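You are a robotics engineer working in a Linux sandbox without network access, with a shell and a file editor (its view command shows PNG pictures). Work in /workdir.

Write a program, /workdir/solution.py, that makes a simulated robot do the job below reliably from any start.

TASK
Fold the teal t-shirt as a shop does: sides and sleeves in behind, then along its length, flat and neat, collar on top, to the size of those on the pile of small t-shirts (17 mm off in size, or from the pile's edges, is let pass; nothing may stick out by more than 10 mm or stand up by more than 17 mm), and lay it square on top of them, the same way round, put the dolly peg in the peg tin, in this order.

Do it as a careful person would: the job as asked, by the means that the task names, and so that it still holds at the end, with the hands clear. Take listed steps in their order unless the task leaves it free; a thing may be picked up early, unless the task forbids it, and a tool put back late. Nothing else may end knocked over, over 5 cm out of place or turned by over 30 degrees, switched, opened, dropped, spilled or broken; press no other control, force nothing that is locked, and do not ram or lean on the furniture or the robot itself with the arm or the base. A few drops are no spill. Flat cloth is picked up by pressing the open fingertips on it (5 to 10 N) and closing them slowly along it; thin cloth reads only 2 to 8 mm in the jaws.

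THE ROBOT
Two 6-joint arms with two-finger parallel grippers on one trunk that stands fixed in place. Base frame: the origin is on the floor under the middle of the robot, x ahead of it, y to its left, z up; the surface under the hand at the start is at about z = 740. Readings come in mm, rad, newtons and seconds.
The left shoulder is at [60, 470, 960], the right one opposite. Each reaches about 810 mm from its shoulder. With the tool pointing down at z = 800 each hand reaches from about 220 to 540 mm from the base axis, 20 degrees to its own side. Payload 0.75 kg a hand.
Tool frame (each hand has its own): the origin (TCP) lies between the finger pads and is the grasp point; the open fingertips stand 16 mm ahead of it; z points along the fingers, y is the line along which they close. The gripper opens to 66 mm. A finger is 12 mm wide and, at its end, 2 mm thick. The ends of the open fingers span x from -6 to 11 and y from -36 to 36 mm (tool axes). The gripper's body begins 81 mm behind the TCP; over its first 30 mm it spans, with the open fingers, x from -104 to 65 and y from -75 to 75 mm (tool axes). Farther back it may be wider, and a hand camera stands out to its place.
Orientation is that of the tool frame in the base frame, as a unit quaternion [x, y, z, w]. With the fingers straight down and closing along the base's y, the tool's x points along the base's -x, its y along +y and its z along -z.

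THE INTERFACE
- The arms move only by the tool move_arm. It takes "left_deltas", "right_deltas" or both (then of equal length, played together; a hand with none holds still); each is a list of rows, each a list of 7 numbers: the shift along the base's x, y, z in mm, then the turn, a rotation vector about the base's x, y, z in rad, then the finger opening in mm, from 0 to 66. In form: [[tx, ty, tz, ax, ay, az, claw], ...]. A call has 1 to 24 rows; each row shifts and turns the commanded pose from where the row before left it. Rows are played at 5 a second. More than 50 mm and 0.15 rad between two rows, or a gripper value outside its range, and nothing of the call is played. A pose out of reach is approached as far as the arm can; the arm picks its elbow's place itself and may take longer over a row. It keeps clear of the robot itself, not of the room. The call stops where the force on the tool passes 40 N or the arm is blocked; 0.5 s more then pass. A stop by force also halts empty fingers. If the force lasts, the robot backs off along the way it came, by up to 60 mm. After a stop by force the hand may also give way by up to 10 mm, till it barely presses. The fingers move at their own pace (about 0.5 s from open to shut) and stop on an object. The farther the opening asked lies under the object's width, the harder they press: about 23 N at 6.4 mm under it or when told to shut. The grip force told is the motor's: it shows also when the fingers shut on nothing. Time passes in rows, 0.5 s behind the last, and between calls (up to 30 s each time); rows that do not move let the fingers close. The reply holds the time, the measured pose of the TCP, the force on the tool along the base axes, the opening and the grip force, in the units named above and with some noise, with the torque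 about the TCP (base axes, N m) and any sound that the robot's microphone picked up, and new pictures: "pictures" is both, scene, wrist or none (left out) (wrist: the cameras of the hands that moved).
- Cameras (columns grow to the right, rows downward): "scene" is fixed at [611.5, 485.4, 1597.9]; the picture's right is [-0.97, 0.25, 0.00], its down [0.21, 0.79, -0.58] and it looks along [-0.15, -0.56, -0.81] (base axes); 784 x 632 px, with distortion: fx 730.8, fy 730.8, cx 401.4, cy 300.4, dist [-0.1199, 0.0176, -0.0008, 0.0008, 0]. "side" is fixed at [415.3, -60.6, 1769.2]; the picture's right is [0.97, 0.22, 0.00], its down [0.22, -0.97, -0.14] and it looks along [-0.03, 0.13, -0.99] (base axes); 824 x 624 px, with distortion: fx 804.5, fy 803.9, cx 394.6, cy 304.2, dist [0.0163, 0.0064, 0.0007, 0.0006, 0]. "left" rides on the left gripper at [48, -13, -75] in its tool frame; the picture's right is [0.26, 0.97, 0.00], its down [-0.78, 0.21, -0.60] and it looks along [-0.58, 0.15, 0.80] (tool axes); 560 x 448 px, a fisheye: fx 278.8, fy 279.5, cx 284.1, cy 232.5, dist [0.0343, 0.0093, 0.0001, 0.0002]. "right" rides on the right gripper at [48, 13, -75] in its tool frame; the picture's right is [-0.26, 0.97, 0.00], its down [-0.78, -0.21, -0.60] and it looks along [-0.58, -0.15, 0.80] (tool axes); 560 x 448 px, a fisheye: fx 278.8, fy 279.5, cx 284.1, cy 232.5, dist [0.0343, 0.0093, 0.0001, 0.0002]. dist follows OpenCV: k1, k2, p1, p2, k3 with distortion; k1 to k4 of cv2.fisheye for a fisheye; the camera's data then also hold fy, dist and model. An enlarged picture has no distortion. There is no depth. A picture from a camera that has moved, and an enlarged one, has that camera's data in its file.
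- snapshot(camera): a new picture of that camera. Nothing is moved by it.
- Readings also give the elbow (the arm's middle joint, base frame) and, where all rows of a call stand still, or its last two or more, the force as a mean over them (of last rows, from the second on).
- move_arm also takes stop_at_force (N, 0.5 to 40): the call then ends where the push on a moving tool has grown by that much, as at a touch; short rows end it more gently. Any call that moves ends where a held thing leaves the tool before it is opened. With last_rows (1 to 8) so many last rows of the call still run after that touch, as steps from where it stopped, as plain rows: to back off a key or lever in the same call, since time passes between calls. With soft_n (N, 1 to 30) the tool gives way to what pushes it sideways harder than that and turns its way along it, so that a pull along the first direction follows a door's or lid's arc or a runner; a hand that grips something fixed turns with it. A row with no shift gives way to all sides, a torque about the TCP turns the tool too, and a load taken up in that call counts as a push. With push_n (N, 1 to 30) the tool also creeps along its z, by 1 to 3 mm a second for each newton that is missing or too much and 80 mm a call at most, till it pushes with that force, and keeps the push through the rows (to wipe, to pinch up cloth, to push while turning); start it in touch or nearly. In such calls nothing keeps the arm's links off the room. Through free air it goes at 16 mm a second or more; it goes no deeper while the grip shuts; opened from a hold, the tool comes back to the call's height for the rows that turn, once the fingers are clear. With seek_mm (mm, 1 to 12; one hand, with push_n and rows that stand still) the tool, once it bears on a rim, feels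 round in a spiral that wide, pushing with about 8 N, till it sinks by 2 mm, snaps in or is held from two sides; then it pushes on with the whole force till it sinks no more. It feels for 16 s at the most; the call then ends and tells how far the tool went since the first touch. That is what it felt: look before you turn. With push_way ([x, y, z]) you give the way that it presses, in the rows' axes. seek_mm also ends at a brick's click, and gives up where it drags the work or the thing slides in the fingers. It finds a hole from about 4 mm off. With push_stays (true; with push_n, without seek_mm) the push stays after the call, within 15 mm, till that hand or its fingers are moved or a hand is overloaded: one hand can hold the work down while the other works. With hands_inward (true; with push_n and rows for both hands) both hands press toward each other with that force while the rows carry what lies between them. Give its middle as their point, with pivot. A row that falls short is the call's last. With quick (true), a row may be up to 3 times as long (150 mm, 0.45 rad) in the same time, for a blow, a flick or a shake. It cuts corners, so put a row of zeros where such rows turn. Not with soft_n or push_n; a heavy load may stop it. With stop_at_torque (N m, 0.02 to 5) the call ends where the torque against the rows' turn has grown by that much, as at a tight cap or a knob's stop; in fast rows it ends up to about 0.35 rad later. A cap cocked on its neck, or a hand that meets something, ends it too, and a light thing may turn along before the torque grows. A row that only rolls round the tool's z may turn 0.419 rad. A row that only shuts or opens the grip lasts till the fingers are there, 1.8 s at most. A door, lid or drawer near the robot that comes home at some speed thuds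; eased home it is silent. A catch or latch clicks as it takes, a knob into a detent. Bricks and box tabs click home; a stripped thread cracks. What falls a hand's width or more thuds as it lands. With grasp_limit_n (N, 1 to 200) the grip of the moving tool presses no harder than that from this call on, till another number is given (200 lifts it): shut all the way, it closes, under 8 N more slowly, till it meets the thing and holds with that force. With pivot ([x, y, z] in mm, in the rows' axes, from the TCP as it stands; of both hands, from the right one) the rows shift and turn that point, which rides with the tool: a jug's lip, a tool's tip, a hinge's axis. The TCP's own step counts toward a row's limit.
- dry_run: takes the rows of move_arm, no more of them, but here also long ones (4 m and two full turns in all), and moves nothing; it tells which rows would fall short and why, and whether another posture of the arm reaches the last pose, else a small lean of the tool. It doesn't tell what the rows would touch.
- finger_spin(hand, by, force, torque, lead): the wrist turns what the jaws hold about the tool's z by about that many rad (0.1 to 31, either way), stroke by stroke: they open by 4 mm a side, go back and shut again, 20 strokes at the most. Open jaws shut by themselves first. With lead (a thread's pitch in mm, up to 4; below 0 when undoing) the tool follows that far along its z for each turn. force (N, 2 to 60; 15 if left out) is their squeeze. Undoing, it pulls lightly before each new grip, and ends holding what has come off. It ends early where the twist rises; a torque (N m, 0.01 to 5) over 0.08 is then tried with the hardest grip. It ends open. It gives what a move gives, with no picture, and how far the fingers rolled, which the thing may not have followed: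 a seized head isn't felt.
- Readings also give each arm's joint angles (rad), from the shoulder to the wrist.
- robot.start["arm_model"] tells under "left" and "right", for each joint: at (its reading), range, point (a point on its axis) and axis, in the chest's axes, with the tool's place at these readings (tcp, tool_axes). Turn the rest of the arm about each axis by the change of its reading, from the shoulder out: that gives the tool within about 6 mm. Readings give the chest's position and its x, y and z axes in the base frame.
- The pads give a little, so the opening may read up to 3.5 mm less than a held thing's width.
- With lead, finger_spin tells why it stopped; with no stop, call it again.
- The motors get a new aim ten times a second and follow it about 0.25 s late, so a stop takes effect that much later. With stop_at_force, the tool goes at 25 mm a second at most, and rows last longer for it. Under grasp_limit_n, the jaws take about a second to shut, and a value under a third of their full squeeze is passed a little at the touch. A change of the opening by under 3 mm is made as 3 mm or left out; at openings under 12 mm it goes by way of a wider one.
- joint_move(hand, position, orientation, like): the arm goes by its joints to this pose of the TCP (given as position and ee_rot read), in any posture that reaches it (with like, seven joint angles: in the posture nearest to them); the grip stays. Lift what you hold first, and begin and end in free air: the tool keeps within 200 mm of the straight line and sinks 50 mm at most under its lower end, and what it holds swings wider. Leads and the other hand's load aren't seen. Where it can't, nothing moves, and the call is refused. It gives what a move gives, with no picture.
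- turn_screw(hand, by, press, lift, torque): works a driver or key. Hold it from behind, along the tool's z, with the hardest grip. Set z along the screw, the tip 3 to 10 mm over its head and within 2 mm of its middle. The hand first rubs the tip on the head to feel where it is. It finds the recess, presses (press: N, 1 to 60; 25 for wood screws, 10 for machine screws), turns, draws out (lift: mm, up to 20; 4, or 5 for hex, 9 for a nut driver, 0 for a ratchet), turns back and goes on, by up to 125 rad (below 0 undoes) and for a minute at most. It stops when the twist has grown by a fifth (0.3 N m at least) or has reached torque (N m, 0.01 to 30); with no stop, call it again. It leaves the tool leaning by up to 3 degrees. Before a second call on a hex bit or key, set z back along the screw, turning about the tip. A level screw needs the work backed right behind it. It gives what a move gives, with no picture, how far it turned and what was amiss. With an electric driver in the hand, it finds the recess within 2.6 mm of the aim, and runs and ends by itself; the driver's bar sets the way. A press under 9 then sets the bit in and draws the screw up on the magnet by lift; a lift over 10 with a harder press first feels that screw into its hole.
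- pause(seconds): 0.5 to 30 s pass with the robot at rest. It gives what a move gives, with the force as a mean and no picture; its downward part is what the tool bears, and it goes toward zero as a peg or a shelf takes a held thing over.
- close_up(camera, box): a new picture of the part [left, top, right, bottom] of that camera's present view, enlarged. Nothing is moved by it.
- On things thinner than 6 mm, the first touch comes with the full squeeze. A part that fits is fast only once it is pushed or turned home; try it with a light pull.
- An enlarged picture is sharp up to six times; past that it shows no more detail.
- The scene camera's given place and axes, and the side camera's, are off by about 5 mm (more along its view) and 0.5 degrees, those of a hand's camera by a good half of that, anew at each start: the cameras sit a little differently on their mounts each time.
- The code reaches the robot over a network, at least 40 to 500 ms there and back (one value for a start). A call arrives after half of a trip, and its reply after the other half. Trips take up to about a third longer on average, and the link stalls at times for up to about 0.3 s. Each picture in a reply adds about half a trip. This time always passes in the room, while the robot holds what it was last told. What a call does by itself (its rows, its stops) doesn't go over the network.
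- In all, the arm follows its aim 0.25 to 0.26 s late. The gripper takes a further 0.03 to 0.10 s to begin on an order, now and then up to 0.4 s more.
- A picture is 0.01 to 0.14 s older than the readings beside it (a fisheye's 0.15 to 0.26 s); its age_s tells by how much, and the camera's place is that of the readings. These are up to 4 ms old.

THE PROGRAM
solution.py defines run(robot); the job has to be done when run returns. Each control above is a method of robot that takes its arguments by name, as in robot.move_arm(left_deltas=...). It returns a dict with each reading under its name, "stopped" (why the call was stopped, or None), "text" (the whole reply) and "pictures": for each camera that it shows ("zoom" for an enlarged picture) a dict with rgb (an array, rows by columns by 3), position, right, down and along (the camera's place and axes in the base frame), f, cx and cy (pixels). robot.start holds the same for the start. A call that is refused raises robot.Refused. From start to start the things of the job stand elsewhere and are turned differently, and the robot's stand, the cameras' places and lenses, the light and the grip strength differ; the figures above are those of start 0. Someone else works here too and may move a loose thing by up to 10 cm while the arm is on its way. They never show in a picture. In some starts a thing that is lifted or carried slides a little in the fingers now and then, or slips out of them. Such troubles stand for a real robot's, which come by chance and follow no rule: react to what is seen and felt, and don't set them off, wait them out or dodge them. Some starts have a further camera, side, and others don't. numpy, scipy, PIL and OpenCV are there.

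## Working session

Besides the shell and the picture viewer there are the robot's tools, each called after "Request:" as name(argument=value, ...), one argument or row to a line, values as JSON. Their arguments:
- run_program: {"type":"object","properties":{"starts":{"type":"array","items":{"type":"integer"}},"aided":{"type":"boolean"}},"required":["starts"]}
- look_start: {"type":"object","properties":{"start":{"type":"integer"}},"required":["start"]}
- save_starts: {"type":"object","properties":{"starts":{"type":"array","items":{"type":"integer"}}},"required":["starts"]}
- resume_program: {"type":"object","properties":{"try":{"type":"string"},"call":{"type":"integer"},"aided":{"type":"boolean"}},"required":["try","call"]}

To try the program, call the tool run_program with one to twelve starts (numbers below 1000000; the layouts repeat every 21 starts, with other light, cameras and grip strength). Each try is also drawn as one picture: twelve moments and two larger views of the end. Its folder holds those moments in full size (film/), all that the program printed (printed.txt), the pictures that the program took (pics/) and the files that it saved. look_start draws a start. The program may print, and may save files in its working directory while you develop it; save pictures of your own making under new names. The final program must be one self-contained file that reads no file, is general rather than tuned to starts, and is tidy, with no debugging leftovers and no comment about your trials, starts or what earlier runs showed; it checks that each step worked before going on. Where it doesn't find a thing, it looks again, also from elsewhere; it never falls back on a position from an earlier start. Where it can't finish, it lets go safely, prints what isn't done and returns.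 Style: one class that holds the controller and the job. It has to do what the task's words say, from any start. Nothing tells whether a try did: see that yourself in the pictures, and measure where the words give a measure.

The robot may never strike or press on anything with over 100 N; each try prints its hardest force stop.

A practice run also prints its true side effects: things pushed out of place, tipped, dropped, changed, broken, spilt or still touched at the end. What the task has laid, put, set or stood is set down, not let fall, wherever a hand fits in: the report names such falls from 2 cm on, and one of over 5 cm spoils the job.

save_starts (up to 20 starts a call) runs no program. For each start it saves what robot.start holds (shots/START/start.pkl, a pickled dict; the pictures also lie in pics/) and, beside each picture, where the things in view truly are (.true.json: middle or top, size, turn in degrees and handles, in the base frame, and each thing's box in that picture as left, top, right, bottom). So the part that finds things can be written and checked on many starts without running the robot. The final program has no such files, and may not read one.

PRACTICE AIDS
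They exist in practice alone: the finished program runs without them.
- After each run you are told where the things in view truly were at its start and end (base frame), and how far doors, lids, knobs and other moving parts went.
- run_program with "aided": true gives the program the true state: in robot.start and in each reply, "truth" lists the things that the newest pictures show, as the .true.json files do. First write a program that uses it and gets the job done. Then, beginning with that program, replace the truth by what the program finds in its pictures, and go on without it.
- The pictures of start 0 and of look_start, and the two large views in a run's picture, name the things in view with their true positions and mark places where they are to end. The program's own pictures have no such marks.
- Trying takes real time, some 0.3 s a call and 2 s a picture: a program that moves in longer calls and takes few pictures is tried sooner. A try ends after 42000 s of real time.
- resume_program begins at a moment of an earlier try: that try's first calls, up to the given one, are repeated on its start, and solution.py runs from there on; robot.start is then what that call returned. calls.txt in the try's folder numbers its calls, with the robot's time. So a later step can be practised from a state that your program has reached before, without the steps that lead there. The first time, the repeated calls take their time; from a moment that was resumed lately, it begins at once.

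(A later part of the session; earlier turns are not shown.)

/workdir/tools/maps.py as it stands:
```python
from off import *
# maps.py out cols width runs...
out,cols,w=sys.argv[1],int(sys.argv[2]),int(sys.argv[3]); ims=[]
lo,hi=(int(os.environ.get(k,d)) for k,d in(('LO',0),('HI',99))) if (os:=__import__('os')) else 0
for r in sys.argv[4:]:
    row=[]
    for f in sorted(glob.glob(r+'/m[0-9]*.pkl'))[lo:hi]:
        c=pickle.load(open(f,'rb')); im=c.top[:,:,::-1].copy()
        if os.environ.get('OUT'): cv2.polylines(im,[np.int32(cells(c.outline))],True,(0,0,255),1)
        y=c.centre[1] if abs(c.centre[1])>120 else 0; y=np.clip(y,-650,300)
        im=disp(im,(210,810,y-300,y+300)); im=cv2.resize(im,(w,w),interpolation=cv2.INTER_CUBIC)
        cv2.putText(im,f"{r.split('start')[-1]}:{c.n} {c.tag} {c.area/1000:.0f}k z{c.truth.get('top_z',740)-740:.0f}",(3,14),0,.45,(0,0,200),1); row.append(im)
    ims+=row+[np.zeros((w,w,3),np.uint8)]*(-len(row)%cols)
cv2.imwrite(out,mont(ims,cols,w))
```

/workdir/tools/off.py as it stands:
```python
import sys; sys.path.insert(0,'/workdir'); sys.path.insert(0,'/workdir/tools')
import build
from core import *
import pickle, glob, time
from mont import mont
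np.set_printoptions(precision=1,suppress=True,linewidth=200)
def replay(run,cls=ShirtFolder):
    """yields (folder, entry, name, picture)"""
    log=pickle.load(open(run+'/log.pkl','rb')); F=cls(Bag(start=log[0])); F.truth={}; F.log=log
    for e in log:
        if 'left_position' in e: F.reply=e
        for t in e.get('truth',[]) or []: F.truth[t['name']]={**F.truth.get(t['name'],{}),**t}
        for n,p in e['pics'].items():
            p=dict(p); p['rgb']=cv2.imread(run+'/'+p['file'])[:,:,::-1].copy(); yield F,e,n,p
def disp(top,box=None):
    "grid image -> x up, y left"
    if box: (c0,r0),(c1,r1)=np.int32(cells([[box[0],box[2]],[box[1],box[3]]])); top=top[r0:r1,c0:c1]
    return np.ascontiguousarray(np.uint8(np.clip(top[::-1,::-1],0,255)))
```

```bash
cd /workdir; rm -f view/a.png view/b.png; python tools/maps.py view/a.png 7 270 runs/013_start4 runs/013_start7 runs/013_start0 runs/013_start8; python tools/maps.py view/b.png 7 270 runs/013_start11 runs/013_start12 runs/013_start3 runs/013_start9 runs/013_start5 runs/013_start6 runs/013_start1; ls view/a.png view/b.png; cat src/c_control.py; cat dev.py
```

```text
view/a.png
view/b.png
# Poses of the right hand (the left one mirrors them): out of the way, and four that overlook the table.
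REST = (300, -470, 1080, 0, 0, 0)
BENCH = (370, -150, 1160, 0.2, 0.0, 0.0)
OVER = (378, -185, 1150, 0.5, 0.08, -1.45)
ACROSS = (460, -215, 1160, 0.8, 0.43, 2.0)
WIDE = (400, -556, 1210, 0.5, 0.25, 1.7)
# Close looks at the solid things: distance, and heading off the arm's own.
CLOSE_LOOKS = {"tin": ((230, 0.0),), "peg": ((200, 0.9), (110, 0.0)), "pile": ((340, 0.8), (340, 0.0))}
# Where they can be gripped (place in their own frame, the jaws' lie, a penalty), and what the jaws then read.
GRASPS = {"peg": [(0, 0, 2, 0, 0)],
          "tin": [(x, y, 28, 0, abs(x) / 150) for x in (-35, 0, 35) for y in (-49, 49)]
          + [(x, 0, 28, np.pi / 2, 0.4) for x in (-74, 74)]}
GRIPPED = {"peg": (8, 19), "tin": (0.6, 7)}
# The height from which the shirt hangs free.
HANG = 440.0
# What must be clear for the folding, about the middle of the hem.
WORK_AREA = mirrored([(-70, 0), (-70, 250), (320, 270), (440, 150), (460, 0)])


class Unfinished(Exception):
    """A step of the job could not be done."""


class ShirtFolder:
    """The controller and the job."""

    def __init__(self, robot):
        self.robot, self.reply = robot, robot.start
        # What the calibration finds. A hand: six joint offsets, then the turn and shift of its camera.
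        self.errors = {"left": np.zeros(12), "right": np.zeros(12), "scene": np.zeros(6), "side": np.zeros(6)}
        self.white, self.things, self.homes, self.arms = {}, {}, {}, {}
        self.room, self.cloth, self.bench = None, None, vec(300, 0, 0)
        for hand in HANDS:
            self.arms[hand] = Bag(grip=66, floor=TABLE + 4)
            self.take_stock(hand, [np.zeros(6)])

    # ---- Readings

    def measured(self, hand):
        return vec(*self.reply[hand + "_position"]), Rotation.from_quat(self.reply[hand + "_ee_rot"]).as_matrix()

    def joints(self, hand):
        return arm_joints(hand, *self.measured(hand))

    def gap(self, hand):
        return self.reply[hand + "_finger_gap"]

    def tip(self, hand):
        """Where the fingertips truly are."""
        tcp, axes = arm_chain(hand, self.joints(hand) + self.errors[hand][:6])[:2]
        return tcp + FINGERTIP * axes[:, 2]

    def actual(self, hand, like):
        """The pose that the hand is in, with the roll of the pose like."""
        axes = self.measured(hand)[1] @ turn(2, -like[5])
        tip = self.tip(hand)
        heading = like[3] + wrap(bearing(axes[:, 1]) - np.pi / 2 - like[3])
        return vec(*tip, heading, np.arctan2(axes[:2, 2] @ way(heading), -axes[2, 2]), like[5])

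    # ---- Motion

    def between(self, hand, start, goal, share):
        """A pose on the way, leaning further where it would be out of reach."""
        pose = start + (goal - start) * share
        for extra in np.arange(0, 0.6, 0.04):
            leaning = pose + vec(0, 0, 0, 0, extra, 0)
            if share == 1 or reachable(hand, leaning, 0.3):
                return leaning
        return pose

    def aim(self, hand, pose):
        """The command that brings the hand to a pose, allowing for sag and friction."""
        arm = self.arms[hand]
        q = arm_joints(hand, *tool_frame(pose)) - self.errors[hand][:6]
        arm.going = np.clip(arm.going + (q - arm.q) / 0.004, -1, 1)
        arm.q = q
        lead = q + joint_lag(hand, q, arm.going)
        lead[2] = max(lead[2], 0.16)
        return arm_chain(hand, lead)[:2]

    def move(self, plan, step=45.0, **options):
        """Play a plan: for each hand that moves, equally many stops, each a pose or (pose, opening).

        A pose of None stays where the hand is. Returns whether the whole plan was played.
        """
        stops = {hand: [s if isinstance(s, tuple) else (s, None) for s in plan[hand]] for hand in plan}
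        rows = {hand: [] for hand in plan}
        for leg in zip(*stops.values()):
            start = {hand: self.arms[hand].pose for hand in plan}
            goal = {hand: start[hand] if pose is None else pose for hand, (pose, _) in zip(plan, leg)}
            grips = {hand: (self.arms[hand].grip, self.arms[hand].grip if grip is None else grip)
                     for hand, (_, grip) in zip(plan, leg)}
            count = max(max(norm((goal[h] - start[h])[:3]) / step, norm((goal[h] - start[h])[3:]) / 0.13) for h in plan)
            for share in np.linspace(0, 1, max(2, int(np.ceil(count)) + 1))[1:]:
                poses = {hand: self.between(hand, start[hand], goal[hand], share) for hand in plan}
                shifts = {}
                for hand, pose in poses.items():
                    arm = self.arms[hand]
                    tcp, axes = self.aim(hand, pose)
                    shifts[hand] = np.r_[tcp - arm.command[0], Rotation.from_matrix(axes @ arm.command[1].T).as_rotvec()]
                    arm.command, arm.pose, arm.grip = (tcp, axes), pose, grips[hand][1]
                most = 2.95 if options.get("quick") else 1
                parts = max(1, *(int(np.ceil(max(norm(s[:3]) / 49.5, norm(s[3:]) / 0.149) / most)) for s in shifts.values()))
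                for hand, shift in shifts.items():
                    rows[hand] += [Bag(row=[*map(float, shift / parts), float(self.arms[hand].grip)], pose=poses[hand])] * parts
        total = len(rows[next(iter(plan))])
        size = int(np.ceil(total / np.ceil(total / 24)))
        for first in range(0, total, size):
            batch = {hand + "_deltas": [r.row for r in rows[hand][first:first + size]] for hand in plan}
            self.reply = self.robot.move_arm(**batch, **options)
            if self.reply["stopped"] or "out of reach" in self.reply["text"]:
                for hand in plan:
                    self.take_stock(hand, [r.pose for r in rows[hand][first:first + size]])
                return False
        return True

    def take_stock(self, hand, poses):
        """Guess the command from the readings, as after a move along these poses that was cut short."""
        arm = self.arms[hand]
        arm.pose = self.actual(hand, min(poses, key=lambda p: norm(p[:3] - self.tip(hand))))
        arm.q, arm.going, arm.doubt = self.joints(hand), np.zeros(6), 5.0
        arm.command = arm_chain(hand, arm.q + joint_lag(hand, arm.q, arm.going))[:2]

    def learn(self, hand):
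        """In free air, how far the hand is off tells where its command truly is."""
        arm = self.arms[hand]
        share = arm.doubt / (arm.doubt + 1)
        (tcp, axes), (meant, meant_axes) = self.measured(hand), arm_chain(hand, arm.q)[:2]
        twist = Rotation.from_matrix(axes @ meant_axes.T) ** share
        arm.command = arm.command[0] + share * (tcp - meant), twist.as_matrix() @ arm.command[1]
        arm.doubt = share + 0.02

    # ---- Cameras

    def view(self, name, picture=None):
        """A picture with its camera's data and its colour masks."""
        if picture is None:
            picture = self.robot.snapshot(camera=name)["pictures"][name]
        u, _, v = np.linalg.svd(np.column_stack([picture["right"], picture["down"], picture["along"]]))
        view = Bag(name=name, rgb=picture["rgb"], given=(vec(*picture["position"]), u @ v),
                   focal=vec(picture["f"], picture.get("fy", picture["f"])), centre=vec(picture["cx"], picture["cy"]),
                   fisheye=picture.get("model") == "fisheye", dist=vec(*picture.get("dist", [0] * 5)))
        free = np.zeros(view.rgb.shape[:2], np.uint8)
        free[2:-2, 2:-2] = 1
        if name in HANDS:
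            tcp, axes = self.measured(name)
            view.q = self.joints(name)
            view.position, view.axes = view.given
            view.given = (view.position - tcp) @ axes, axes.T @ view.axes
            free &= cv2.circle(np.zeros_like(free), np.int32(view.centre).tolist(), 310, 1, -1)
            for side in (1, -1):
                finger = (FINGER + vec(0, self.gap(name) / 2, 0)) * vec(1, side, 1)
                edges = np.linspace(finger[:, None], finger[None], 6).reshape(-1, 3)
                cv2.fillConvexPoly(free, cv2.convexHull(np.int32(project(view, tcp + edges @ axes.T))), 0)
            free = cv2.erode(free, np.ones((7, 7)))
        self.orient(view, self.errors)
        for hand in set(HANDS) - {name}:
            middles, radii = arm_balls(hand, *self.measured(hand))
            for pixel, size in zip(project(view, middles), 1.35 * radii / norm(middles - view.position)):
                cv2.circle(free, np.int32(pixel).tolist(), int(size * view.focal[0]), 0, -1)
        view.free = free > 0
        if name not in self.white:
            self.white[name] = self.table_colour(view)
        view.masks = colour_masks(view.rgb, self.white[name])
        return view

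    @staticmethod
    def table_colour(view):
        rgb = view.rgb[view.free].astype(float)
        high, low = rgb.max(1), rgb.min(1)
        pale = (high > 0.7 * np.percentile(high, 95)) & (high - low < 0.3 * high)
        return np.median(rgb[pale], axis=0)

    @staticmethod
    def orient(view, errors):
        """Set a view's true place and axes from the calibration."""
        error, (position, axes) = errors[view.name], view.given
        position, axes = position + error[-3:], axes @ cv2.Rodrigues(error[-6:-3].copy())[0]
        if view.name in HANDS:
            tcp, tool = arm_chain(view.name, view.q + error[:6])[:2]
            position, axes = tcp + tool @ position, tool @ axes
        view.position, view.axes = position, axes

    def calibrate(self, views):
        """Find the errors of arms and cameras, and the solid things' places, from how all views agree."""
        found = {name: agreeing([s for view in views for s in sightings(view, name)], 70) for name in THINGS}
        rough = {name: max(group, key=lambda s: (s.whole, s.seen[1].mean())).at for name, group in found.items() if group}
        found = {name: [s for s in found[name] if s.whole] for name in rough}
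        spread = np.r_[np.tile(np.r_[0.02, 0.025, 0.025, 0.045, 0.04, 0.045, [0.005] * 3, [2.0] * 3], 2),
                       np.tile(np.r_[[0.007] * 3, [4.0] * 3], 2)]

        def unpack(x):
            errors = dict(zip(self.errors, np.split(x[:36] * spread, (12, 24, 30))))
            return errors, dict(zip(found, x[36:].reshape(-1, 3) * vec(10, 10, 0.1)))

        def misfit(x):
            errors, places = unpack(x)
            for view in views:
                self.orient(view, errors)
            misses = [sighting_error(s, name, places[name]) for name in found for s in found[name]]
            return np.concatenate([x[:36], 0.05 * (x - start)[36:], *misses])

        start = np.concatenate([np.zeros(36), *(at / vec(10, 10, 0.1) for at in rough.values())])
        fit = least_squares(misfit, start, loss="soft_l1", max_nfev=40, diff_step=1e-4)
        fit = least_squares(misfit, fit.x, loss="cauchy", f_scale=1.5, max_nfev=20, diff_step=1e-4)
        misfit(fit.x)
        self.errors, self.things = unpack(fit.x)

import sys,os,re,time,pickle,traceback; sys.path.insert(0,'/workdir')
from core import *
import core
np.set_printoptions(precision=1,suppress=True,linewidth=200)
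def say(*a):
    with open('out.txt','a') as f: print(*a,file=f)
START=int(re.search(r"start(\d+)",os.getcwd()+'start0').group(1))
class Spy:
    def __init__(s,robot):
        s.r=robot; s.start=robot.start; s.Refused=robot.Refused; s.log=[]; s.n=0; s.truth={}; s.F=None; s.note(robot.start,'start',{},0)
    def note(s,r,name,kw,dt):
        for t in r.get('truth',[]) or []: s.truth[t['name']]={**s.truth.get(t['name'],{}),**t}
        e={k:v for k,v in r.items() if k!='pictures'}; e['call']=(name,kw); e['n']=s.n; e['dt']=dt; e['pics']={}
        if s.F: e['errors']=s.F.errors; e['arms']={h:Bag(**vars(a)) for h,a in s.F.arms.items()}
        for c,p in r.get('pictures',{}).items():
            e['pics'][c]={k:v for k,v in p.items() if k!='rgb'}; e['pics'][c]['file']=f'p{s.n:03d}_{c}.jpg'
            cv2.imwrite(e['pics'][c]['file'],p['rgb'][:,:,::-1],[cv2.IMWRITE_JPEG_QUALITY,97,cv2.IMWRITE_JPEG_SAMPLING_FACTOR,cv2.IMWRITE_JPEG_SAMPLING_FACTOR_444])
        s.log.append(pickle.loads(pickle.dumps(e)))
    def save(s): pickle.dump(s.log,open('log.pkl','wb'))
    def __getattr__(s,name):
        def call(**kw):
            t=time.time(); r=getattr(s.r,name)(**kw); s.n+=1; s.note(r,name,kw,time.time()-t)
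            if name=='move_arm':
                F=s.F; F.reply=r; who=[f.name for f in traceback.extract_stack() if 'core' in f.filename or 'solution' in f.filename][-3:-1]
                o=f"#{s.n} {'/'.join(who)} t={r['time_s']} real={time.time()-t:.0f}"
                for h in HANDS:
                    if h+'_deltas' in kw: o+=f" {h[0]}:{F.tip(h).round()} t{F.arms[h].pose[4]:.1f} e={(F.tip(h)-F.arms[h].pose[:3]).round()} Fz={r[h+'_wrist_force'][2]:.0f} g={r[h+'_finger_gap']}"
                say(o)
                x=[l[:230] for l in r['text'].split('\n') if not l.startswith(('left_','right_','chest','time','left joints','right joints','stops so'))]
                if any(x): say('    !!',x)
            return r
        return call
def launch(robot,cls,job):
    spy=Spy(robot); F=cls(spy); spy.F=F; F.spy=spy
    try: job(F)
    except Exception: say(traceback.format_exc()); print(traceback.format_exc()[-300:])
    finally: spy.save()
def state(F): return {k:v for k,v in vars(F).items() if k not in('robot','spy','reply','cloth')}
def shirt(F,tag):
    t=F.spy.truth.get('teal t-shirt',{})
    say('== ',tag,f"n={F.spy.n} area={F.cloth.area:.0f} hid={F.cloth.hidden:.2f} duck={len(F.cloth.duck)}",t.get('own_corners'),t.get('neck'),t.get('lies_open'),t.get('top_z'))
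    num=0;den=1e-12
    for v in F.cloth.views:
        w=from_above(v,v.free,TABLE+4)*sharpness(v)**2*(6 if v.name=='side' else 1); num=num+w[...,None]*from_above(v,v.rgb/F.white[v.name]*220,TABLE+4); den=den+w
    c=Bag(**vars(F.cloth)); c.views=None; c.depth=None; c.top=np.uint8(np.clip(num/den[...,None],0,255)); c.tag=tag; c.truth=t; c.n=F.spy.n; c.bench=F.bench
    pickle.dump(c,open(f'm{F.spy.n:03d}.pkl','wb'))
```

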